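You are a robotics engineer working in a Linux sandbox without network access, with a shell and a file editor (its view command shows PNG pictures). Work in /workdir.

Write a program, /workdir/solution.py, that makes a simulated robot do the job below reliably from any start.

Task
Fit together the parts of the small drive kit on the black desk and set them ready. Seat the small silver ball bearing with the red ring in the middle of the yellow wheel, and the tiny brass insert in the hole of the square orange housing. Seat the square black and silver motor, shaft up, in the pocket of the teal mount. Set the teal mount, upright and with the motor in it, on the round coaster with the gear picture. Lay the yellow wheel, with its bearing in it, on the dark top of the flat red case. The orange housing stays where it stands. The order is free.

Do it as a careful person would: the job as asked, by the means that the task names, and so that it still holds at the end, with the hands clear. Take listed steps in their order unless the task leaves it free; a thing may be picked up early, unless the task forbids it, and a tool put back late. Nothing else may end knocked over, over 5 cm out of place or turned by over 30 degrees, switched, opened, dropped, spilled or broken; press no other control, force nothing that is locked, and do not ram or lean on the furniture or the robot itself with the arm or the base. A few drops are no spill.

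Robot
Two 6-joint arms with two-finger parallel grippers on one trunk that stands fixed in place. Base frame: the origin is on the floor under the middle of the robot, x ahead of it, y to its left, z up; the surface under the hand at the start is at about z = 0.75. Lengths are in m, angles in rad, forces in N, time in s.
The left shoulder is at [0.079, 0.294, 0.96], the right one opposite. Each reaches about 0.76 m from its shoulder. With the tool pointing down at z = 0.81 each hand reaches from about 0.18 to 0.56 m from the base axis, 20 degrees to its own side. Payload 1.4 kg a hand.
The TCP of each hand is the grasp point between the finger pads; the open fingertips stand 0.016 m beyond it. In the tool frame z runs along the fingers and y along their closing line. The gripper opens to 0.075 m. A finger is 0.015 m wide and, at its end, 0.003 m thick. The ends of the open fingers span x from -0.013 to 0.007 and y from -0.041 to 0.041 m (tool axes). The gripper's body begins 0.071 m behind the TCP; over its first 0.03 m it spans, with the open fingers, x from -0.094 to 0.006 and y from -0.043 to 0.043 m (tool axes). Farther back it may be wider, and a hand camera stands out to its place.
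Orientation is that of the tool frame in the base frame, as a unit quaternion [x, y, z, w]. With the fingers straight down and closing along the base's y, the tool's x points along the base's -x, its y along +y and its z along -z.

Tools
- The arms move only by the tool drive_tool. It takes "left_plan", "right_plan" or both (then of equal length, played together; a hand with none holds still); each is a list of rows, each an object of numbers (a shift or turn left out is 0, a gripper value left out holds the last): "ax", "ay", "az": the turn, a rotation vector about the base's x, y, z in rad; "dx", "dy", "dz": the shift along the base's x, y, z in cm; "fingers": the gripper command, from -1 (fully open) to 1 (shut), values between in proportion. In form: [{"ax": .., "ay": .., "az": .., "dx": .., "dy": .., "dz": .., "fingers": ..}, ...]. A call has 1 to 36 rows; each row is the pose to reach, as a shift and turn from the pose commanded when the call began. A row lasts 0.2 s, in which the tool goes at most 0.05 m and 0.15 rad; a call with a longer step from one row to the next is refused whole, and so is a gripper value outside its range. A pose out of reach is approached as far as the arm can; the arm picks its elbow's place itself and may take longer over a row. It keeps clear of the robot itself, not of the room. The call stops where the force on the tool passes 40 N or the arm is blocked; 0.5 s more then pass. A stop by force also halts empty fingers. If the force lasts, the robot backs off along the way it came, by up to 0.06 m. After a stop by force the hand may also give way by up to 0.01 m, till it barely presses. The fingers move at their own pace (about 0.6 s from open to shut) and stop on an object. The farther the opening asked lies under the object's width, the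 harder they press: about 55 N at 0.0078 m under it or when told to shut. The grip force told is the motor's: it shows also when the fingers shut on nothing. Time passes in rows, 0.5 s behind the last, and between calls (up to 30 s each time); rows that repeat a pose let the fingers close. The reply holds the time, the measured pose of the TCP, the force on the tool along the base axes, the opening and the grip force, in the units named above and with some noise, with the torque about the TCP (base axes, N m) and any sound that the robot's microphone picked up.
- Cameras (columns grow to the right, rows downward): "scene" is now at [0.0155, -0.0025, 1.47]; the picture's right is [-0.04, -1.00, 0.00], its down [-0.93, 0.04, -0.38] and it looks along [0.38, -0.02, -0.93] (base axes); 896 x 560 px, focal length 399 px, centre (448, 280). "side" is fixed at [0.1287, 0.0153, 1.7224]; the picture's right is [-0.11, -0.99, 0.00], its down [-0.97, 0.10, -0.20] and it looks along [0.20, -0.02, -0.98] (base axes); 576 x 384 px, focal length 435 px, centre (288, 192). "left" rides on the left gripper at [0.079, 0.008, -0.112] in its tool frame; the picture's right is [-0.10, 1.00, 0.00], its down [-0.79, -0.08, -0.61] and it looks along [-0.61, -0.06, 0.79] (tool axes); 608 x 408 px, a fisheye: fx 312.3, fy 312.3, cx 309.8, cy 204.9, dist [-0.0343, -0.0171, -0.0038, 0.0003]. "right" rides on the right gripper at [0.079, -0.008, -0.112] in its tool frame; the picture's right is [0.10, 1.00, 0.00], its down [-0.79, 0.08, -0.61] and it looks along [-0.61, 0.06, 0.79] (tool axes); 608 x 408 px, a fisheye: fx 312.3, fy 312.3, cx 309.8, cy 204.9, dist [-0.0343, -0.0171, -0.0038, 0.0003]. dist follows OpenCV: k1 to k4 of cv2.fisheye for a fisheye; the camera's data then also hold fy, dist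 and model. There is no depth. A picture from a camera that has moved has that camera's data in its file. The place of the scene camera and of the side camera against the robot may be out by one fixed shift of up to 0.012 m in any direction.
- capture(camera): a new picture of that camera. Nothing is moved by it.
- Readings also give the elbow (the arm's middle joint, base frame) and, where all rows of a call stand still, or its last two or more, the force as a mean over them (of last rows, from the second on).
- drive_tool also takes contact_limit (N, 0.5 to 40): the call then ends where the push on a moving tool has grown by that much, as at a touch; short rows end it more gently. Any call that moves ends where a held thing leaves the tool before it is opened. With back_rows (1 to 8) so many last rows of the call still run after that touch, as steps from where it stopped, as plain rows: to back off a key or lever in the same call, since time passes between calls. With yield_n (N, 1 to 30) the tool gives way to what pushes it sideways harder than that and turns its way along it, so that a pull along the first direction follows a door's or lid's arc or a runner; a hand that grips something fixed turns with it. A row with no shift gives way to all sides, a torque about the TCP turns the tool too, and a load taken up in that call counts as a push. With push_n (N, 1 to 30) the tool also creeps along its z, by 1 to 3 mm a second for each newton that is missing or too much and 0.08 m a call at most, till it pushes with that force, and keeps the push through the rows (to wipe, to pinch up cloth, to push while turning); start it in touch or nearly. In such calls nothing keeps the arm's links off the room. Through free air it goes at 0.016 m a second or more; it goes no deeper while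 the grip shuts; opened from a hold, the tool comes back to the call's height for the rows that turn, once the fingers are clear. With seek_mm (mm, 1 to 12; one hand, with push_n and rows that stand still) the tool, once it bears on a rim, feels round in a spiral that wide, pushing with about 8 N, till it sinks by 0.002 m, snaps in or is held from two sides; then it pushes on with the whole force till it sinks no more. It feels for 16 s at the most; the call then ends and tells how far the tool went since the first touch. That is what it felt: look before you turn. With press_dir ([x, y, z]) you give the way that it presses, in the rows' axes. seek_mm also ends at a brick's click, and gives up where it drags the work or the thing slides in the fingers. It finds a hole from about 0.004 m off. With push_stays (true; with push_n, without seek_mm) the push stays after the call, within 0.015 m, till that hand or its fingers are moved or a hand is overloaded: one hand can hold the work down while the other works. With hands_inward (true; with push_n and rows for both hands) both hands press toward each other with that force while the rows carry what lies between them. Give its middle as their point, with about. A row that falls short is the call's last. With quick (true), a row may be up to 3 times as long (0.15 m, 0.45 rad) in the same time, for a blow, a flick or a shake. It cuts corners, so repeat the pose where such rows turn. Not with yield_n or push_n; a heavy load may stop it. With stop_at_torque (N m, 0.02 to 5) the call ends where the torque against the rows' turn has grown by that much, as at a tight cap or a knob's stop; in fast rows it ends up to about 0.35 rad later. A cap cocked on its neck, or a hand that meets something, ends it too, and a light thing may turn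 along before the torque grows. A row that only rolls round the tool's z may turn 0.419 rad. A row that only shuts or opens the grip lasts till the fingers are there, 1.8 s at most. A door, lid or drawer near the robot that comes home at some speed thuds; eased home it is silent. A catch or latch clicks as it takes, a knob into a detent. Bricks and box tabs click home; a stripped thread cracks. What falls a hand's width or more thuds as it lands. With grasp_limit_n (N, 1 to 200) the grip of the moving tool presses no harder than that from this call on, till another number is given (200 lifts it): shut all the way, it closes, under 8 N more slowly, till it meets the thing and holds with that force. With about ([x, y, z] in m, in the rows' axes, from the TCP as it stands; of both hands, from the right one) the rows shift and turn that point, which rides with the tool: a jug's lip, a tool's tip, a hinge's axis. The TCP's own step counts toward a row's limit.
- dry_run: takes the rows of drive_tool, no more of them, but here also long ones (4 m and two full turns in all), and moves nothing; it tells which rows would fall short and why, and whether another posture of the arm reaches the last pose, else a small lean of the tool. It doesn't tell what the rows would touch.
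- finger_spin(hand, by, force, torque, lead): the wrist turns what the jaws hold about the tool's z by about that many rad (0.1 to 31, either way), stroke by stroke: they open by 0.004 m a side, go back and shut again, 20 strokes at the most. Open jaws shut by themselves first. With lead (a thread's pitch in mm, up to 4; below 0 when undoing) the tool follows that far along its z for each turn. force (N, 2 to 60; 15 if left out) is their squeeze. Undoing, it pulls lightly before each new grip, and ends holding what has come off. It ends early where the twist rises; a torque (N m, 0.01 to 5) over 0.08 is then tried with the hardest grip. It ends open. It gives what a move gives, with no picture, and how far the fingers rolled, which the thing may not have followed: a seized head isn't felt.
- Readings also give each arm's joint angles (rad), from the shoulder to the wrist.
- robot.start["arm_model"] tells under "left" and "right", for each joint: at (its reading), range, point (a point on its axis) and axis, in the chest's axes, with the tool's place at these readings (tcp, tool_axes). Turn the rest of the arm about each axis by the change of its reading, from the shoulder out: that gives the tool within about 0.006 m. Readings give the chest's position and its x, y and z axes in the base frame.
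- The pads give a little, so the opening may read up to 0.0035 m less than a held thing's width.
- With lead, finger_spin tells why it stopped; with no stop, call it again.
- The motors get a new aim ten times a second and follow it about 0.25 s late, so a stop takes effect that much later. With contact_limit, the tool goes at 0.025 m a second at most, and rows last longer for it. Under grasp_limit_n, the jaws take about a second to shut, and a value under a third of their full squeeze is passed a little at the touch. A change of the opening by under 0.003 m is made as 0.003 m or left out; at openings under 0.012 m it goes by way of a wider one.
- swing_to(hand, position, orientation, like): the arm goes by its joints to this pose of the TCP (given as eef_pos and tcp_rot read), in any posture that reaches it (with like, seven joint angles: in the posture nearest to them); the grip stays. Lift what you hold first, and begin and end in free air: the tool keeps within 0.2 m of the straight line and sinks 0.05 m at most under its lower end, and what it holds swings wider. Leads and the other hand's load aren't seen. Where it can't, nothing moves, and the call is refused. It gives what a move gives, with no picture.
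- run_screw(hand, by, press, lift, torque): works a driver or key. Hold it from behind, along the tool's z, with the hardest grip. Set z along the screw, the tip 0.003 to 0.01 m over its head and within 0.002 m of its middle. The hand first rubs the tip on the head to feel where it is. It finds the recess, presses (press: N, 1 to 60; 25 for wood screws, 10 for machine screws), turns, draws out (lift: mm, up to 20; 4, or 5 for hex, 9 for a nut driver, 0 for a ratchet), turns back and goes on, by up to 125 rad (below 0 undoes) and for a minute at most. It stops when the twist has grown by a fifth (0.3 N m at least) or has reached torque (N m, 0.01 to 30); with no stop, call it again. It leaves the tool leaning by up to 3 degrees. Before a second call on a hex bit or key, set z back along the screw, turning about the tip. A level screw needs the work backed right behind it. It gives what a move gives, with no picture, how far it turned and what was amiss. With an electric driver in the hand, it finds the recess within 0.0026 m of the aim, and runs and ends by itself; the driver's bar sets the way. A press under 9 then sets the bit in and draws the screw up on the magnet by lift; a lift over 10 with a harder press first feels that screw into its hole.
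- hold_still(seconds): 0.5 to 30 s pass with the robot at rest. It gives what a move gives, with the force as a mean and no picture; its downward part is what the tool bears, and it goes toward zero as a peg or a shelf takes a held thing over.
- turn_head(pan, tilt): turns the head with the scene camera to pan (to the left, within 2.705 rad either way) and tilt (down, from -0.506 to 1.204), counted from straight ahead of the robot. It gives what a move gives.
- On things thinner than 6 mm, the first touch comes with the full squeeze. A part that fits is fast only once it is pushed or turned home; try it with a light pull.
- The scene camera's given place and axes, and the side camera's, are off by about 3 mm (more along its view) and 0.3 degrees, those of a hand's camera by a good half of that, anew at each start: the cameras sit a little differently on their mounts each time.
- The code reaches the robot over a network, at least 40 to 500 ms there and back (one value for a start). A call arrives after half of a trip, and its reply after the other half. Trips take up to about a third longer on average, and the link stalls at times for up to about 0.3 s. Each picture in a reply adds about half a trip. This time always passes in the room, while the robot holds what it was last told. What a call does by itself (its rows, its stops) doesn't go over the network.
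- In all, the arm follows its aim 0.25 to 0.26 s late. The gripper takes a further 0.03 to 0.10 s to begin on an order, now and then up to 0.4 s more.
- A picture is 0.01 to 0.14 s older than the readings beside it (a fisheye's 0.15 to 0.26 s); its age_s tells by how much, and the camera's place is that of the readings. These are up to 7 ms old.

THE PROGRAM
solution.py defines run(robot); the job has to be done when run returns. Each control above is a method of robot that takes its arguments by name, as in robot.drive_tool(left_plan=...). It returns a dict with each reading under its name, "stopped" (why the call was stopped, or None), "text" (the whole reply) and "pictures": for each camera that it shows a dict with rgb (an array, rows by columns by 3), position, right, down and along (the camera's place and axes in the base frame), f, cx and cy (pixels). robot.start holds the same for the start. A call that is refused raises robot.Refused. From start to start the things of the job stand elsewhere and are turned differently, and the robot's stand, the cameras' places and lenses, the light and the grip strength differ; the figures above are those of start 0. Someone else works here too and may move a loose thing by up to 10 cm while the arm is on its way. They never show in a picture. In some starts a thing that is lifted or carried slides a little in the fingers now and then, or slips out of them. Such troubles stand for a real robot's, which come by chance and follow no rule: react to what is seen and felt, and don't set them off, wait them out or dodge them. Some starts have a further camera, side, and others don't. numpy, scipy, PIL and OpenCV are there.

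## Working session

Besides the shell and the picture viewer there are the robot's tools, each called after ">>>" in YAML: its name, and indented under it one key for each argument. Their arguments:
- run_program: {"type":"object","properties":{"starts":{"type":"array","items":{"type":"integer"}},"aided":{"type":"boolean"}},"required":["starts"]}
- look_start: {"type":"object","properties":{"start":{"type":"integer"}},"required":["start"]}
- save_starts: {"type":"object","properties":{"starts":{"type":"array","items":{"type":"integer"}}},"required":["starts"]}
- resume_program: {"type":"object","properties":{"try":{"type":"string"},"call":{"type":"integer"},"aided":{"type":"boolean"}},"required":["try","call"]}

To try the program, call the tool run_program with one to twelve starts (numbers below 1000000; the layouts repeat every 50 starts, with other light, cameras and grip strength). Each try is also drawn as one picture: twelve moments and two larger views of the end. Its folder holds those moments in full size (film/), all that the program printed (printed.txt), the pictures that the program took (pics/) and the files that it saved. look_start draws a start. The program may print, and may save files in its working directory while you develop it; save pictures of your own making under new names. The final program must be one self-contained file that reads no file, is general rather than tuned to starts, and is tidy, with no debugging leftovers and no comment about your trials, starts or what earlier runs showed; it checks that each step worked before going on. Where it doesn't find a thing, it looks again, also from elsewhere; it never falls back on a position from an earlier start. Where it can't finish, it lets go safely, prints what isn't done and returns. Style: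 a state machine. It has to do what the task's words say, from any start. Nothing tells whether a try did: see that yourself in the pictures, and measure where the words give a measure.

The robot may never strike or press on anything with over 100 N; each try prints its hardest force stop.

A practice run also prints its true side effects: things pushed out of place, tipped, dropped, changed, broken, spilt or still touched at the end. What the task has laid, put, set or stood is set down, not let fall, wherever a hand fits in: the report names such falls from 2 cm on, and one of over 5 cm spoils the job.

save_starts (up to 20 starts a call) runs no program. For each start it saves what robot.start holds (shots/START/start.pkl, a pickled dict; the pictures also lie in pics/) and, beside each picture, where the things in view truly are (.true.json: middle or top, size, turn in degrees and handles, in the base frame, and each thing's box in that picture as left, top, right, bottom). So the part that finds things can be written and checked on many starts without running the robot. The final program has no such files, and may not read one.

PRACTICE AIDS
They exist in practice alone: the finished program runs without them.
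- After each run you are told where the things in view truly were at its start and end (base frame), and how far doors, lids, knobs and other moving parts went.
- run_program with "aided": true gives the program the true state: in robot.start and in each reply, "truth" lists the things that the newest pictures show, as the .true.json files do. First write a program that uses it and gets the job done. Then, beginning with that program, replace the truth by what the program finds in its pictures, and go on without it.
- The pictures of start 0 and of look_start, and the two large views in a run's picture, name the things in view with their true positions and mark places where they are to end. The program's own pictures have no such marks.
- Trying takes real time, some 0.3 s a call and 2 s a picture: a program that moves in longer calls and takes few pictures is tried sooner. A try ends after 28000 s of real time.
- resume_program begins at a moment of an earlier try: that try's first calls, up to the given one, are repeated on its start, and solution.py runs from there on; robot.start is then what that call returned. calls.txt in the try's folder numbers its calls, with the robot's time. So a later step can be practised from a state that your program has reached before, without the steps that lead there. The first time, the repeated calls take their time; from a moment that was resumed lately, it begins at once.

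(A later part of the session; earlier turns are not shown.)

```bash
cd /workdir && cat src/b_things.py src/c_view.py
```

```text
# ---------------------------------------------------------------------------- the things

CHANNELS = {"yellow": (0.5, 0.5, -1), "orange": (1, 0, -1), "teal": (-1, 0.5, 0.5),
            "red": (1, -0.5, -0.5), "grey": (0.33, 0.34, 0.33), "warm": (0.7, 0.3, 0), "rust": (1, -1, 0)}
FAR, ALL, NEAR = -1, 0, 1

# An edge is a level outline (mm). Its inside is brighter (sign 1), darker (-1) or either
# (0) in its channel. It shows on the side far from the camera, on the near side or all round. It counts
# "always", from "close" by or from "afar", while the thing is "empty", or while it is "apart"
# from its host or "at" it, since bare metal mirrors what is round it.
Edge = namedtuple("Edge", "outline height channel sign side when", defaults=("always",))


class Shape:
    """A thing's model: convex solids, edges, a patch of known colour and its symmetry.

    The plainer a thing is, the more a search insists on bare surface round it.
    """

    CANDIDATES = 8

    def __init__(self, solids, edges, patch, colour, period=0.0, plainness=0.4):
        self.solids = [prism(*body) for body in solids]
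        self.base = raised(solids[0][0], 0)
        self.radius = np.hypot(*self.base[:, :2].T).max()
        steps = np.linspace(-self.radius, self.radius, 41)
        grid = np.stack(np.meshgrid(steps, steps, 0), -1).reshape(-1, 3)
        self.sole = grid[self.solids[0].distance(np.eye(4), grid + 1 * MM * UP) < 0]
        self.top = patch[1] * MM
        self.patch = raised(*patch)
        self.colour = unit(np.array(colour))
        self.period, self.plainness = period, plainness
        self.edges = edges
        self.points = np.vstack([raised(edge.outline, edge.height) for edge in edges])
        self.normals = np.pad(np.vstack([edge.outline[1] for edge in edges]), ((0, 0), (0, 1)))
        self.group = np.repeat(np.arange(len(edges)), [len(edge.outline[0]) for edge in edges])
        self.channel, self.sign, self.side, self.when = (
            np.array(column)[self.group] for column in list(zip(*edges))[2:])

    def spots(self, above, pitch):
        """How much the thing seems to be at each place of a picture from straight above; under 0 if not."""
        width = 0.6 * self.radius / pitch
        return cv2.GaussianBlur(above, (0, 0), width) - cv2.GaussianBlur(above, (0, 0), 2 * width) - 1

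    def likeness(self, view, pose):
        """How well the picture's colours agree with the thing at this pose (0 to 1)."""
        colours = view.colours(mapped(pose, self.patch))
        angles = np.arccos(np.minimum(unit(colours) @ self.colour, 1))
        return 1 / (1 + (np.quantile(angles, 0.4) / 0.3) ** 4)

    def fills(self, view, pose):
        """Whether the thing is in its seat, which has much the same outline when it is empty."""
        return self.likeness(view, pose) > 0.1


class Insert(Shape):
    """Its brass is yellower than the housing round it; the empty hole is not."""

    def fills(self, view, pose):
        own, around = (view.colours(mapped(pose, points)) + 5 for points in (self.patch, raised(circle(8.5, 16), 3.5)))
        return np.median(own[:, 1] / own[:, 0]) > 1.05 * np.median(around[:, 1] / around[:, 0])


class Motor(Shape):
    """It has no colour to go by, but an even top with a shaft in it, and black sides."""

    CANDIDATES = 24

    def spots(self, above, pitch):
        shade = np.log(cv2.GaussianBlur(above, (0, 0), 0.5) + 10)
        slope = np.hypot(cv2.Sobel(shade, -1, 1, 0), cv2.Sobel(shade, -1, 0, 1))
        radii = np.hypot(*np.mgrid[-15:16, -15:16]) * pitch / MM
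        rings = [(radii >= inner) & (radii <= outer) for inner, outer in ((20, 26), (12, 17), (0, 8))]
        kernel = sum(weight * ring / ring.sum() for weight, ring in zip((1, -1, 0.5), rings))
        return cv2.filter2D(slope / (slope + 0.24), -1, kernel) - 0.3

    def likeness(self, view, pose):
        def shades(points):
            return np.log(view.colours(mapped(pose, points)).mean(-1) + 10)

        top = shades(self.patch)
        uneven = np.quantile(np.abs(top - np.median(top)), 0.75)
        facing = MOTOR_SIDES[1] @ pose[:3, :2].T @ unit(view.eye - pose[:3, 3]) > 0.15
        side = min(np.median(shades(raised(MOTOR_SIDES, height)[facing])) for height in (18, 27)) if facing.any() else 0
        black = 1 / (1 + math.exp(5 * (side - np.median(top) + 0.65))) if facing.any() else 0.7
        return super().likeness(view, pose) * black / (1 + (uneven / 0.4) ** 4)


def box(half_x, half_y):
    return rectangle(half_x, half_y, 7, 0)


MOTOR_SIDES = rectangle(21.1, 21.1, 10, 5)
SCREW_HOLES = joined([circle(1.15, 5, (x, y)) for x in (-15.5, 15.5) for y in (-15.5, 15.5)])

SHAPES = {
    "coaster": Shape(
        [(circle(50, 16), 0, 8)],
        [Edge(circle(49.9, 40), 8.2, "grey", 1, FAR), Edge(circle(44.4, 40), 7.8, "grey", -1, ALL)],
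        (circle(47, 16), 8), (1, 0.97, 1), plainness=1),
    "mount": Shape(
        [(box(45, 28), 0, 4), (box(28, 28), 4, 25)],
        [Edge(rectangle(27.85, 27.85), 24.7, "teal", 1, FAR),
         Edge(rectangle(44.8, 27.8, 12), 3.0, "teal", 1, FAR),
         Edge(rectangle(44.9, 28, 12), 1.6, "teal", 1, NEAR),
         Edge(rectangle(22.9, 22.9), 24.3, "teal", -1, ALL)],
        (rectangle(25.5, 25.5, 4), 25), (0.2, 1, 1), math.pi),
    "wheel": Shape(
        [(circle(22, 16), 0, 16)],
        [Edge(circle(22.1), 15.9, "yellow", 1, FAR), Edge(circle(21.7), 0, "yellow", 1, NEAR),
         Edge(circle(11.85, 24), 16, "warm", -1, ALL, "empty")],
        (circle(17, 12), 16), (1, 0.92, 0.17)),
    "housing": Shape(
        [(box(25, 25), 0, 20), (circle(11, 16), 20, 23.5)],
        [Edge(rectangle(25.27, 25.27), 20, "orange", 1, FAR),
         Edge(rectangle(25.06, 25.06), -0.2, "orange", 1, NEAR),
         Edge(circle(5.68, 20), 23.4, "warm", -1, ALL, "empty")],
        (rectangle(18, 18, 4), 20), (1, 0.5, 0.17), math.pi / 2),
    "case": Shape(
        [(box(62, 35), 0, 20)],
        [Edge(rectangle(62.9, 35.4, 8, 15), 16.3, "red", 1, FAR),
         Edge(rectangle(62.5, 34.9, 8, 15), 2.5, "red", 1, NEAR),
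         Edge(rectangle(52.6, 26, 8, 12), 20.8, "red", -1, ALL)],
        (rectangle(57, 30, 4, 15), 19), (1, 0.25, 0.25), math.pi),
    "motor": Motor(
        [(box(21, 21), 0, 34.4), (box(17, 17), 34.4, 38), (circle(2.5, 8), 38, 60)],
        [Edge(MOTOR_SIDES, 34.7, "grey", 1, ALL, "afar"), Edge(MOTOR_SIDES, 34.7, "grey", 0, ALL, "close"),
         Edge(MOTOR_SIDES, 6.7, "grey", -1, NEAR, "close"), Edge(MOTOR_SIDES, 2.6, "grey", 1, NEAR, "close"),
         Edge(circle(11, 28), 38, "grey", 0, NEAR, "close"), Edge(SCREW_HOLES, 38.7, "grey", -1, ALL, "close")],
        (circle(15, 32), 38), (1, 1, 1), math.pi / 2, plainness=0.6),
    "bearing": Shape(
        [(circle(11, 16), 0, 7)],
        [Edge(circle(8.6, 24), 6.8, "red", 1, ALL), Edge(circle(5.65, 16), 6.8, "red", -1, ALL, "close"),
         Edge(circle(11.1, 24), 6.9, "grey", 1, ALL, "apart"), Edge(circle(3.55, 12), 6.9, "grey", -1, ALL, "apart"),
         Edge(circle(10.9, 24), 6.9, "yellow", -1, ALL, "at")],
        (circle(7.1, 12), 7), (1, 0.5, 0.5), plainness=3),
    "insert": Insert(
        [(circle(4.4, 16), 0, 9)],
        [Edge(circle(4.6, 20), 8.7, "orange", 1, ALL, "apart"), Edge(circle(4.4, 28), 8.9, "rust", -1, ALL, "at")],
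        (circle(3, 8), 9), (1, 0.75, 0.35), plainness=3),
}

# How a part is gripped: its width, the height of the fingertips over its foot and how far that
# may be off, and its weight (N).
Grip = namedtuple("Grip", "width tips leeway weight")
GRIPS = {"insert": Grip(9 * MM, 3.8 * MM, 1.2 * MM, 0.0), "bearing": Grip(22 * MM, 3.3 * MM, 1 * MM, 0.1),
         "motor": Grip(42 * MM, 23 * MM, 3 * MM, 2.5), "wheel": Grip(44 * MM, 4 * MM, 3.5 * MM, 0.3),
         "mount": Grip(56 * MM, 9 * MM, 3 * MM, 0.4)}

# Where a part goes: the heights of the host's mouth and seat and how far off it may come down.
# A step without a host takes the part to a spot on the desk.
Step = namedtuple("Step", "part host mouth seat play spot", defaults=((0, 0, 0),))
STEPS = (Step("insert", "housing", 23.5 * MM, 20 * MM, 0.9 * MM),
         Step("bearing", "wheel", 16 * MM, 12.5 * MM, 0.7 * MM),
         Step("motor", "mount", 25 * MM, 5 * MM, 1.2 * MM),
         Step("wheel", "case", 20 * MM, 20 * MM, 3 * MM),
         Step("mount", "coaster", 8 * MM, 8 * MM, 3 * MM))
GOALS = {step[:2]: step for step in STEPS}
HOSTS = {step.part: step.host for step in STEPS if step.seat < step.mouth}

# The bright globe of the lamp behind the kit: its radius and the height of its middle.
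LAMP_RADIUS, LAMP_HEIGHT = 110 * MM, DESK + 178 * MM


# ------------------------------------------------------------------------------ the hand

OPEN = 75 * MM
TIP = np.array([1.5, 0, 16]) * MM
TIP_HALF = 5.5 * MM
CAMERA_PLACES = {"left": MM * np.array([79, 7.8, -112.3]), "right": MM * np.array([79, -7.8, -112.3])}

# One finger in the tool frame (mm), y counted from its pad.
FINGER_OUTLINE = MM * np.array([
    (-7.4, 0, 12.2), (-11.4, 0, 8.2), (-16.2, 0, 2.2), (-21.7, 0, -5.8), (-27, 0, -13.8),
    (-31.9, 0, -21.8), (-37, 0, -29.8), (-43.6, 0, -37.8), (7.4, 1.4, 12.2), (7.4, 2.7, 8.2),
    (7.4, 3.8, 2.2), (7.4, 5.2, -5.8), (7.4, 6.8, -13.8), (7.4, 10, -21.8), (7.4, 13.3, -29.8),
    (7.4, 16.6, -37.8), (7.4, 20, -45.8), (3.4, 0, 14.5), (-0.6, 0, 14.8)])
FINGER_SKIN = MM * np.array([
    (x, y, z) for z, back, thick in ((16, -4, 3), (8, -11, 4), (0, -18, 5), (-10, -25, 6), (-22, -32, 10),
                                     (-34, -41, 15), (-46, -50, 20), (-60, -60, 22))
    for x in np.linspace(back, 7.4, 2 + (7 - back) // 12) for y in (0, thick)])
FINGER_SOLIDS = [Solid(FINGER_SKIN * [1, sign, 1]) for sign in (1, -1)]
PALM_SOLID = Solid(MM * np.array([(x, y, z) for x in (-94, 8) for y in (-50, 50) for z in (-62, -140)]))

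# Balls (x, y, z, radius) that cover the gripper's body, the wrist and the camera on its stalk.
HAND_BALLS = MM * np.array(
    [(x, y, -86, 16) for x in (-80, -56, -32, -8) for y in (-36, -12, 12, 36)]
    + [(-44, 0, -130, 48), (-44, 0, -186, 48), (85, 0, -120, 28), (55, 0, -120, 14), (28, 0, -120, 14)])
CUBE = np.array([(x, y, z) for x in (-1, 1) for y in (-1, 1) for z in (-1, 1)])
HAND_SOLID = Solid((HAND_BALLS[:, None, :3] + HAND_BALLS[:, None, 3:] * CUBE).reshape(-1, 3))


def both_fingers(points, opening):
    one = points + [0, opening / 2, 0]
    return np.vstack([one, one * [1, -1, 1]])


# ------------------------------------------------------------------------------ pictures

Outline = namedtuple("Outline", "index points pixels normals share")
STEEP = math.sin(math.radians(33))


class View:
    """One picture with its lens. pose is the best guess of the camera's true pose."""

    BORDER = 130

    def __init__(self, camera, picture):
        self.camera = camera
        self.rgb = picture["rgb"].astype(np.float32)
        self.size = np.array(self.rgb.shape[1::-1])
        axes = Rotation.from_matrix(np.array([picture[key] for key in ("right", "down", "along")]).T)
        self.told = self.pose = frame(axes.as_matrix(), picture["position"])
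        self.focal = np.array([picture["f"], picture.get("fy", picture["f"])])
        self.centre = np.array([picture["cx"], picture["cy"]]) - 0.5
        self.fisheye = np.r_[1, picture["dist"]][::-1] if picture.get("model") == "fisheye" else None
        self.blocks = []
        self.cache = {}

    @property
    def eye(self):
        return self.pose[:3, 3]

    def image(self, points):
        """Pixels of points given in the camera's frame."""
        if self.fisheye is None:
            return points[..., :2] / np.maximum(points[..., 2:], 1e-3) * self.focal + self.centre
        off = np.hypot(points[..., 0], points[..., 1]) + 1e-12
        angle = np.minimum(np.arctan2(off, points[..., 2]), 1.35)
        bent = angle * np.polyval(self.fisheye, angle ** 2)
        return points[..., :2] * (bent / off)[..., None] * self.focal + self.centre

    def project(self, points):
        return self.image((points - self.eye) @ self.pose[:3, :3])

    def inside(self, pixels):
        ok = ((pixels > 3) & (pixels < self.size - 4)).all(-1)
        return ok if self.fisheye is None else ok & (np.linalg.norm(pixels - self.centre, axis=-1) < 292)

    def jacobian(self, points):
        """Pixels per metre that the points move: (points, 2, 3)."""
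        return np.moveaxis(self.project(points + 1e-5 * np.eye(3)[:, None]) - self.project(points), 0, 2) / 1e-5

    def scale(self, point):
        return self.focal[0] / np.linalg.norm(point - self.eye)

    @staticmethod
    def sample(image, pixels, mode=cv2.INTER_LINEAR):
        pixels = pixels.astype(np.float32)
        return cv2.remap(image, pixels[..., 0], pixels[..., 1], mode, borderMode=cv2.BORDER_REPLICATE)

    def channel(self, name):
        if name not in self.cache:
            self.cache[name] = self.rgb @ np.float32(CHANNELS[name])
        return self.cache[name]

    def directions(self, name, blur):
        """The channel's gradient, squashed to about unit length on a clear edge."""
        if (name, blur) not in self.cache:
            smooth = cv2.GaussianBlur(self.channel(name), (0, 0), blur)
            slope = np.dstack([cv2.Sobel(smooth, -1, 1, 0), cv2.Sobel(smooth, -1, 0, 1)]) / 8
            slope /= np.linalg.norm(slope, axis=2, keepdims=True) + 2.7 / blur
            self.cache[name, blur] = np.pad(slope, ((self.BORDER,) * 2, (self.BORDER,) * 2, (0, 0)))
        return self.cache[name, blur]

    def outline(self, shape, pose, others, conditions):
        """The edge points of a thing at this pose that the picture should show."""
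        points, normals = mapped(pose, shape.points), shape.normals @ pose[:3, :3].T
        sight = unit(self.eye - points)
        rim = shape.side != ALL
        ok = ~rim | ((normals * sight).sum(1) * shape.side > 0.15 * (shape.side == NEAR))
        conditions = ["always", "close" if self.scale(pose[:3, 3]) > 1 / MM else "afar", *conditions]
        ok &= np.isin(shape.when, conditions) & (sight @ pose[:3, 2] > 0.2)
        beside = points + 2 * MM * np.where(rim[:, None], normals, sight)
        for solid in shape.solids:
            hit = solid.entry(pose, self.eye, beside, -0.3 * MM)
            ok &= np.where(shape.side == FAR, np.isinf(hit), hit > 1)
        unhidden = max(1, ok.sum())
        pixels = self.project(points)
        ok &= self.inside(pixels)
        for solid, where in list(others) + self.blocks:
            if ok.any():
                ok[ok] = solid.entry(where, self.eye, points[ok], 0.7 * MM) > 1
        points, normals, pixels = points[ok], normals[ok], pixels[ok]
        along = self.project(points + np.cross(pose[:3, 2], normals) * 1e-4) - pixels
        across = unit(along[:, ::-1] * [-1, 1])
        across *= np.sign(((self.project(points + normals * 1e-4) - pixels) * across).sum(1))[:, None]
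        return Outline(np.flatnonzero(ok), points, pixels, across, ok.sum() / unhidden)

    def slide(self, shape, outline, reach, blur=0.9):
        """The best score (0 to 1) of the outline when slid by up to reach pixels, and that shift."""
        reach = int(min(reach, self.BORDER))
        score = np.zeros((2 * reach + 1, 2 * reach + 1), np.float32)
        corners = np.rint(outline.pixels).astype(int) + self.BORDER - reach
        for (u, v), normal, k in zip(corners, outline.normals.astype(np.float32), outline.index):
            fall = self.directions(shape.channel[k], blur)[v:v + 2 * reach + 1, u:u + 2 * reach + 1] @ -normal
            score += fall * int(shape.sign[k]) if shape.sign[k] else np.abs(fall)
        _, best, _, place = cv2.minMaxLoc(score)
        return best / len(corners), np.array(place) - reach

    def edges(self, shape, outline, reach):
        """How far along its normal each point's edge lies (pixels), and how strong it is."""
        steps = np.arange(-reach - 2.5, reach + 2.51, 0.25)
        lines = outline.pixels[:, None] + outline.normals[:, None] * steps[:, None]
        along = outline.normals[:, None, ::-1] * [-1, 1]
        profile = np.zeros(lines.shape[:2], np.float32)
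        channels = shape.channel[outline.index]
        for name in set(channels):
            own = channels == name
            for aside in (-0.7, 0, 0.7):
                profile[own] += self.sample(self.channel(name), lines[own] + aside * along[own], cv2.INTER_CUBIC) / 3
        fall, sign = -4 * gaussian_filter1d(profile, 2.6, order=1, mode="nearest"), shape.sign[outline.index, None]
        fall = np.where(sign, fall * sign, np.abs(fall))
        middle, steps = fall[:, 1:-1], steps[1:-1]
        peak = (middle > fall[:, :-2]) & (middle >= fall[:, 2:]) & (np.abs(steps) <= reach) & (middle > 2.5)
        merit = peak * np.sqrt(np.abs(middle)) / (1 + (steps / (0.6 * reach)) ** 2)
        best, found = merit.argmax(1), merit.max(1) > 0
        before, top, after = (fall[np.arange(len(best)), best + k] for k in range(3))
        offset = steps[best] + 0.125 * (before - after) / np.minimum(before - 2 * top + after, -1e-6)
        return offset * found, top * found

    def colours(self, points):
        return self.sample(self.rgb, self.project(points)[None])[0] + 1

    def uncovered(self, others):
        """A mask of the picture without the hand and the other things."""
        mask = self.inside(np.dstack(np.meshgrid(*map(np.arange, self.size)))).astype(np.uint8)
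        for solid, where in others + self.blocks:
            pixels = self.project(mapped(where, solid.corners))
            if self.inside(pixels).any():
                cv2.fillConvexPoly(mask, cv2.convexHull(np.rint(pixels).astype(np.int32)), 0)
        return cv2.erode(mask, np.ones((5, 5)))

    def blobs(self, shape, centre, reach, others):
        """Places on the level of centre, within reach, where a spot of the thing's size stands out.

        Each comes with a merit (0 to 1) that is high where bare surface lies all round it.
        """
        pitch = min(2 * MM, shape.radius / 4)
        steps = np.arange(-reach, reach, pitch)
        grid = np.stack(np.meshgrid(centre[0] + steps, centre[1] + steps, centre[2]), -1)[:, :, 0]
        pixels, mask = self.project(grid + UP * shape.top), self.uncovered(others)
        shown = (self.sample(mask, pixels, cv2.INTER_NEAREST) > 0) & (unit(self.eye - grid)[..., 2] > STEEP)
        if not shown.any():
            return []
        surface = np.median(self.sample(self.rgb, pixels)[shown], axis=0) + 1
        above = self.sample(self.channel(shape.edges[0].channel), pixels)
        above[~shown] = np.median(above[shown])
        spot = shape.spots(above, pitch)
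        peaks = (spot == cv2.dilate(spot, np.ones((7, 7)))) & (spot > 0) & shown
        if not peaks.any():
            return []
        places, ring = grid[peaks], raised(circle(shape.radius / MM + 5, 24), 0)
        beyond = (places - self.eye) @ ring.T > 0
        around = self.project(places[:, None] + ring + beyond[..., None] * UP * shape.top)
        colours, free = self.sample(self.rgb, around), self.sample(mask, around, cv2.INTER_NEAREST)
        gain = colours.sum(-1) / surface.sum()
        plain = (gain < 1.7) & (np.linalg.norm(colours - gain[..., None] * surface, axis=-1) < 16)
        bare = (plain * free).sum(1) / np.maximum(free.sum(1), 6)
        merit = bare ** shape.plainness
        return [(places[k], merit[k]) for k in np.argsort(-spot[peaks] * merit)]

    def lamp(self):
        """The middle of a bright globe on a wooden stand, or None."""
        grid = np.stack(np.meshgrid(np.arange(0.45, 1, 0.004), np.arange(-0.5, 0.3, 0.004), LAMP_HEIGHT), -1).reshape(-1, 3)
        sight = unit(grid - self.eye)
        across = unit(np.cross(sight, UP))
        ring = circle(1)[1] @ np.stack([across, np.cross(sight, across)], 1)
        inner, outer = (self.sample(self.channel("grey"), self.project(grid[:, None] + (LAMP_RADIUS + more) * ring))
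                        for more in (-5 * MM, 5 * MM))
        stand = self.sample(self.channel("orange"), self.project(grid[:, None] + raised(circle(20, 12), -143)))
        score = np.tanh((inner - outer) / 10).mean(1) + (inner.min(1) / 255 + np.tanh(stand.mean(1) / 50)) / 2
        return grid[score.argmax()] if score.max() > 1.3 else None

    def contrast(self):
        smooth = cv2.GaussianBlur(np.log(self.rgb + 10), (0, 0), 0.8)
        slope = np.sqrt((cv2.Sobel(smooth, -1, 1, 0) ** 2 + cv2.Sobel(smooth, -1, 0, 1) ** 2).mean(2))
        return slope / (slope + 0.5)
```

```bash
cd /workdir && cat src/e_world.py
```

```text
# ------------------------------------------------------------------- what is where (filter)

LOST = "lost"
LEVEL, TOPPLED = np.cos(np.radians([2.5, 30]))
Level = namedtuple("Level", "centre reach")


class World:
    """A Kalman filter over the poses of the things and the errors of the hands and cameras.

    A thing's pose is kept in the frame of its parent: the room (None), a hand or another
    thing; the parent of a thing that has to be searched for is LOST. Jacobians give the twist
    (velocity at the origin, turn) for a change of the state.
    """

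    DRIFT = np.array([2.5 * MM] * 3 + [0.005] * 3)
    JOLT = [3 * MM] * 3 + [0.015] * 3
    BACKLASH = np.array([1.2, 0.6, 0.6, 1.0, 1.0, 2.0]) * 1e-3
    FIXED_CAMERA = [7 * MM] * 3 + [0.006] * 3
    HAND = [0.035] * 6 + [5 * MM] * 3 + list(DRIFT)

    def __init__(self, arms):
        self.arms = arms
        spreads = {"scene": self.FIXED_CAMERA, "side": self.FIXED_CAMERA, "left": self.HAND, "right": self.HAND,
                   **{name: [0.0] * 6 for name in SHAPES}}
        ends = np.cumsum([len(spread) for spread in spreads.values()])
        self.slots = {name: np.arange(end - len(spreads[name]), end) for name, end in zip(spreads, ends)}
        self.state = np.zeros(ends[-1])
        self.covariance = np.diag(np.concatenate(list(spreads.values())) ** 2)
        self.local, self.parent = {}, dict.fromkeys(SHAPES, LOST)
        self.last_look = {side: arm.home for side, arm in arms.items()}

    # Poses.

    @staticmethod
    def lever(axes, place):
        return np.block([[axes, skew(place) @ axes], [np.zeros((3, 3)), axes]])

    def hand(self, side, q):
        """The true tool poses for joint readings."""
        error = self.state[self.slots[side]]
        pose = self.arms[side].forward(q + error[:6])[0]
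        return frame(turn(error[12:]) @ pose[..., :3, :3], pose[..., :3, 3] + pose[..., :3, :3] @ error[6:9] + error[9:12])

    def joints(self, side, poses, start=None):
        """The joint readings for true tool poses, and by how much they miss them."""
        error = self.state[self.slots[side]]
        axes = turn(-error[12:]) @ poses[..., :3, :3]
        return self.arms[side].inverse(frame(axes, poses[..., :3, 3] - axes @ error[6:9] - error[9:12]), error[:6], start)

    def locate(self, name):
        """The pose of a thing or hand in the base frame, and its Jacobian."""
        jacobian = np.zeros((6, len(self.state)))
        if name is None:
            return np.eye(4), jacobian
        slot = self.slots[name]
        if name in SIDES:
            q = self.arms[name].q
            pose, rates = self.hand(name, q), self.arms[name].forward(q + self.state[slot[:6]])[1]
            jacobian[:, slot] = self.lever(np.eye(3), pose[:3, 3]) @ np.c_[rates, np.pad(pose[:3, :3], ((0, 3), (0, 0))), np.eye(6)]
            return pose, jacobian
        base, jacobian = self.locate(self.parent[name])
        pose = base @ self.corrected(self.local[name], slot)
        jacobian[:, slot] = self.lever(base[:3, :3], pose[:3, 3])
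        return pose, jacobian

    def corrected(self, pose, slot):
        return frame(turn(self.state[slot[3:]]) @ pose[:3, :3], pose[:3, 3] + self.state[slot[:3]])

    def pose(self, name):
        return self.locate(name)[0]

    def relative(self, name, to):
        return np.linalg.inv(self.pose(to)) @ self.pose(name)

    def aim_camera(self, view):
        """Gives the view its true pose and what the robot hides in it; returns the Jacobian."""
        if view.camera in SIDES:
            pose, jacobian = self.locate(view.camera)
            view.pose = pose @ self.arms[view.camera].mount
            view.blocks = self.fingers(view.camera, pose, self.arms[view.camera].opening)
            return jacobian
        slot, jacobian = self.slots[view.camera], np.zeros((6, len(self.state)))
        view.pose = self.corrected(view.told, slot)
        view.blocks = view.blocks or [block for side in SIDES for block in self.limbs(side)]
        jacobian[:, slot] = self.lever(np.eye(3), view.eye)
        return jacobian

    def fingers(self, side, pose, opening):
        """The solids of the fingers and the palm of a hand at this pose."""
        shifts = self.arms[side].finger_shift + np.outer((0.5, -0.5, 0), (0, opening, 0))
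        return [(solid, shifted(pose, pose[:3, :3] @ shift)) for solid, shift in zip(FINGER_SOLIDS + [PALM_SOLID], shifts)]

    def limbs(self, side):
        pivots = self.arms[side].forward(self.arms[side].q)[2]
        links = [Solid((pivots[ends, None] + 0.04 * CUBE).reshape(-1, 3)) for ends in ([1, 2], [2, 3], [3, 4, 5])]
        hand = self.pose(side)
        return [(link, np.eye(4)) for link in links] + [(HAND_SOLID, hand)] + self.fingers(side, hand, self.arms[side].opening)

    def family(self, name):
        """The thing or hand with all that rides on it."""
        return [name] + [member for child, parent in self.parent.items() if parent == name for member in self.family(child)]

    def known(self):
        return [name for root in (None, *SIDES) for name in self.family(root)[1:]]

    def solids(self, but=()):
        poses = {name: self.pose(name) for name in self.known() if name not in but}
        return [(solid, pose) for name, pose in poses.items() for solid in SHAPES[name].solids]

    def settled(self, name, pose, margin):
        """How a thing would rest on the desk and on the things under it, if these were wider by margin."""
        middle = np.r_[pose[:2, 3], DESK]
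        sole = mapped(upright(middle, yaw_of(pose)), SHAPES[name].sole)
        points = [sole, [middle - UP]]
        for solid, where in self.solids(self.family(name)):
            tops = sole + (mapped(where, solid.corners)[:, 2].max() - DESK) * UP
            points.append(tops[solid.distance(where, tops - 3.5 * MM * UP) < margin])
        hull = Solid(np.vstack(points) - middle)
        heights = np.where(hull.normals[2] > 0.01, hull.offsets / np.maximum(hull.normals[2], 0.01), np.inf)
        return leaning(middle + heights.min() * UP, hull.normals[:, heights.argmin()]) @ upright(np.zeros(3), yaw_of(pose))

    # Changes.

    def put(self, name, local, spread, parent=None):
        """Starts a thing afresh at a pose in its parent's frame."""
        slot = self.slots[name]
        self.local[name], self.parent[name] = local, parent
        self.state[slot] = self.covariance[slot] = self.covariance[:, slot] = 0
        self.loosen(name, spread)

    def loosen(self, name, spread, pivot=(0, 0, 0)):
        """Makes a thing's pose less certain by shifts, and turns about a pivot, along its parent's level axes."""
        base = self.pose(self.parent[name])
        slot, moves = self.slots[name], self.lever(base[:3, :3].T @ turn(yaw_of(base) * UP), pivot) * spread
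        self.covariance[np.ix_(slot, slot)] += moves @ moves.T

    def loosen_riders(self, name):
        for rider in self.family(name)[1:]:
            self.loosen(rider, (1 * MM, 1 * MM, 0, 0, 0, 0.03))

    def stand(self, name, pose):
        """Starts a thing where it was found. If it touches another, it may lean on that one."""
        self.put(name, pose, (4 * MM, 4 * MM, 0, 0, 0, 0.08))
        self.loosen_riders(name)
        tipped = self.settled(name, pose, 2 * MM)
        if tipped[2, 2] < LEVEL:
            base = SHAPES[name].base @ tipped[:3, :3].T
            self.loosen(name, (0, 0, 0.5 * MM, 0.07, 0.07, 0), base[base[:, 2].argmin()])

    def attach(self, name, parent):
        """Lets a thing ride on another parent from now on."""
        (pose, jacobian), (base, base_jacobian) = self.locate(name), self.locate(parent)
        slot, change = self.slots[name], np.eye(len(self.state))
        change[slot] = np.linalg.solve(self.lever(base[:3, :3], pose[:3, 3]), jacobian - base_jacobian)
        self.covariance = change @ self.covariance @ change.T
        self.local[name], self.parent[name], self.state[slot] = np.linalg.inv(base) @ pose, parent, 0

    def slide_along_sight(self, name, side, rise):
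        """Corrects a held thing's height by touch, so that it stays where the hand's camera sees it."""
        local, up = self.relative(name, side), self.pose(side)[2, :3]
        sight = mapped(local, SHAPES[name].top * UP)[0] - self.arms[side].mount[:3, 3]
        self.local[name] = shifted(self.local[name], sight * rise / (sight @ up))

    def drift(self, side):
        """A hand's error wanders as it moves from one picture to the next."""
        pose, rates, _ = self.arms[side].forward(self.arms[side].q)
        way = distance(self.last_look[side], pose) + 0.1 * np.linalg.norm(turn_between(self.last_look[side], pose))
        slot, kept = self.slots[side][9:], math.exp(-way / 0.8)
        self.state[slot] *= kept
        self.covariance[slot] *= kept
        self.covariance[:, slot] *= kept
        self.covariance[np.ix_(slot, slot)] += np.diag(self.DRIFT ** 2 * (1 - kept ** 2)) + rates * self.BACKLASH ** 2 @ rates.T
        self.last_look[side] = pose

    def jolt(self, side):
        """Allows for a jump of a hand's error, as when a joint falls through its play."""
        slot = self.slots[side][9:]
        self.covariance[slot, slot] += np.square(self.JOLT)

    def posterior(self, prior, information, pull):
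        """The state and covariance after measurements that were linearised at the present state."""
        covariance = np.linalg.solve(np.eye(len(prior)) + self.covariance @ information, self.covariance)
        return prior + covariance @ (pull + information @ (self.state - prior)), (covariance + covariance.T) / 2

    # Matching models to a picture.

    def obstacles(self, name, place):
        """The solids that may hide a thing whose foot is at this place."""
        return [(solid, pose) for solid, pose in self.solids(self.family(name))
                if mapped(pose, solid.corners)[:, 2].max() > place[2] + 4 * MM]

    def setting(self, name, pose):
        """What may hide a thing at this pose, its riders included, and the conditions that its edges go by."""
        at_host = HOSTS.get(name) in self.known() and np.hypot(*(pose - self.pose(HOSTS[name]))[:2, 3]) < 14 * MM
        riders = [(solid, pose @ self.corrected(self.local[rider], self.slots[rider]))
                  for rider in SHAPES if self.parent[rider] == name for solid in SHAPES[rider].solids]
        return self.obstacles(name, pose[:3, 3]) + riders, ["at" if at_host else "apart"] + ["empty"] * (not riders)

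    def outline(self, view, name):
        pose = self.pose(name)
        return view.outline(SHAPES[name], pose, *self.setting(name, pose))

    def match(self, view, name, pose, reach, yaws):
        """Slides and turns a thing's outline; gives the score, the shift in pixels and the turn."""
        shape, best = SHAPES[name], (0.0, np.zeros(2), 0.0)
        size = shape.radius * view.scale(pose[:3, 3])
        blur, setting = 0.9 if reach < 6 or size < 30 else 1.8, self.setting(name, pose)
        for yaw in yaws:
            outline = view.outline(shape, pose @ upright(np.zeros(3), yaw), *setting)
            if len(outline.index) >= 10 and outline.share > 0.3:
                score, shift = view.slide(shape, outline, reach, blur)
                best = max(best, (score, shift, yaw), key=lambda found: found[0])
        return best

    def allow_sliding(self, view, name):
        """Loosens a held thing in the fingers, the more the farther its picture has shifted.

        The picture of a small thing doesn't tell its distance, so its height is left to the touch.
        """
        self.aim_camera(view)
        pose = self.pose(name)
        score, shift, _ = self.match(view, name, pose, 14, [0.0])
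        way = 0.1 * MM + 2 * (score > 0.55) * max(0, np.abs(shift).max() - 1) / view.scale(pose[:3, 3])
        radius = SHAPES[name].radius
        self.loosen(name, (way, 0, way * (radius > 15 * MM), 0, min(0.08, radius * (0.5 + way / MM)), 0))

    def match_all(self, view, covariance):
        """Each thing's best match near where it is expected, as weighted measurements."""
        camera, found = self.aim_camera(view), {}
        for name in self.known():
            pose, jacobian = self.locate(name)
            middle = pose[:3, 3] + pose[:3, 2] * SHAPES[name].top
            rows = np.vstack([view.jacobian(middle[None])[0] @ np.c_[np.eye(3), -skew(middle)],
                              np.r_[0, 0, 0, pose[:3, 2]]]) @ (jacobian - camera)
            spread = np.sqrt(np.diag(rows @ covariance @ rows.T))
            count = min(3, int(2.5 * spread[2] / 0.07)) if SHAPES[name].period else 0
            score, shift, yaw = self.match(view, name, pose, 3.5 * spread[:2].max() + 3, 0.07 * np.arange(-count, count + 1))
            if score > 0.45:
                weight = np.array([1 / 1.2, 1 / 1.2, 1 / 0.04 if count else 0])
                found[name] = (rows * weight[:, None], np.r_[shift, yaw] * weight)
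        return found

    def agreeing(self, found, prior):
        """Drops matches until the rest agree with each other and with the filter."""
        def misfit(names):
            if not names:
                return 0.0
            rows, offsets = (np.concatenate(column) for column in zip(*(found[name] for name in names)))
            offsets = offsets + rows @ (self.state - prior)
            return offsets @ np.linalg.solve(rows @ self.covariance @ rows.T + np.eye(len(rows)), offsets)

        names = list(found)
        while names:
            fewer = min(([name for name in names if name != out] for out in names), key=misfit)
            if misfit(names) - misfit(fewer) < 18:
                break
            names = fewer
        return names

    def measure(self, view, name, camera, reach):
        """What a thing's edges tell the filter, and the share of them that lie where expected."""
        shape, outline = SHAPES[name], self.outline(view, name)
        if len(outline.index) < 8:
            return 0.0, 0.0, 0.0
        offset, strength = view.edges(shape, outline, reach)
        slope = np.einsum("ni,nij->nj", outline.normals, view.jacobian(outline.points))
        groups = shape.group[outline.index, None] == np.arange(len(shape.edges))
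        swell = groups * np.hypot(0.15, 0.1 * MM * np.linalg.norm(slope, axis=1, keepdims=True))
        rows = np.c_[slope, np.cross(outline.points, slope), swell, 0.15 * outline.normals, offset]
        weight = strength ** 2 / (strength ** 2 + 25) / 0.5 ** 2 / (1 + (offset / (0.35 * reach)) ** 2)
        sums = rows.T * weight @ rows
        bias = sums[6:-1]
        sums = sums - bias.T @ np.linalg.solve(bias[:, 6:-1] + np.eye(len(bias)), bias)
        jacobian = self.locate(name)[1] - camera
        return (jacobian.T @ sums[:6, :6] @ jacobian, jacobian.T @ sums[:6, -1],
                np.mean((strength > 0) & (np.abs(offset) < 1)))

    def observe(self, view):
        """Updates the filter from a picture. Tells for each thing in plain view if it was there."""
        if view.camera in SIDES:
            self.drift(view.camera)
        prior, covariance = self.state.copy(), self.covariance
        for _ in range(2):
            found = self.match_all(view, covariance)
            seen = self.agreeing(found, prior)
            rows = [found[name] for name in seen]
            self.state, covariance = self.posterior(prior, sum((a.T @ a for a, _ in rows), 0 * covariance),
                                                    sum((a.T @ b for a, b in rows), 0 * prior))
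        for reach in (3.5, 2.5, 2, 2):
            camera = self.aim_camera(view)
            fits = {name: self.measure(view, name, camera, reach) for name in seen}
            if reach == 2:
                seen = [name for name in seen if fits[name][2] > 0.4]
            self.state, covariance = self.posterior(prior, sum((fits[name][0] for name in seen), 0 * covariance),
                                                    sum((fits[name][1] for name in seen), 0 * prior))
        self.covariance = covariance
        self.aim_camera(view)
        seen = [name for name in seen
                if self.parent[name] != HOSTS.get(name, LOST) or SHAPES[name].fills(view, self.pose(name))]
        return {name: name in seen for name in self.known() if name in seen or (
            self.outline(view, name).share > 0.6 and unit(view.eye - self.pose(name)[:3, 3])[2] > STEEP)}

    def levels(self, name, near):
        """Where else than on the desk a thing may stand: at its goal, or on a wider thing near a place."""
        levels = []
        for other in set(self.family(None)[1:]) - set(self.family(name)):
            shape, place, step = SHAPES[other], self.pose(other)[:3, 3], GOALS.get((name, other))
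            close = near is not None and np.hypot(*(place - near)[:2]) < shape.radius + 25 * MM
            if (step and step.seat == step.mouth) or (close and shape.radius > SHAPES[name].radius):
                levels.append(Level(place + shape.top * UP, 0.9 * shape.radius))
            if step and step.seat < step.mouth and close:
                levels.append(Level(place + step.seat * UP, 0))
        return levels

    def fit(self, view, name, pose, slack, yaws):
        """The score and the pose of a thing's best match within slack of a pose and on its level."""
        score, shift, yaw = self.match(view, name, pose, 3 + slack * view.scale(pose[:3, 3]), yaws)
        rates = view.jacobian(mapped(pose, UP * SHAPES[name].top))[0, :, :2]
        return score, shifted(pose, np.r_[np.linalg.solve(rates, shift), 0]) @ upright(np.zeros(3), yaw)

    def search(self, view, name, level, wrong=()):
        """The best score and pose for a thing that stands on a level."""
        shape, best = SHAPES[name], (0.0, None)
        yaws = np.arange(0, shape.period, 0.2) if shape.period else [0.0]
        blobs = view.blobs(shape, *level, self.obstacles(name, level.centre)) if level.reach else [(level.centre, 1)]
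        blobs = [(place, merit) for place, merit in blobs if all(np.linalg.norm(place - other) > 15 * MM for other in wrong)]
        fine = (-0.07, 0, 0.07) if shape.period else yaws
        for place, merit in blobs[:shape.CANDIDATES]:
            score, pose = self.fit(view, name, upright(place), 0.5 * shape.radius, yaws)
            for _ in range(2 * (level.reach > 0)):
                tipped = self.settled(name, pose, -1.5 * MM)
                if TOPPLED < tipped[2, 2] < LEVEL:
                    score, pose = self.fit(view, name, tipped, 0.2 * shape.radius, fine)
            score, pose = self.fit(view, name, pose, 0, fine)
            best = max(best, (score * merit * shape.likeness(view, pose), pose), key=lambda found: found[0])
        return best
```

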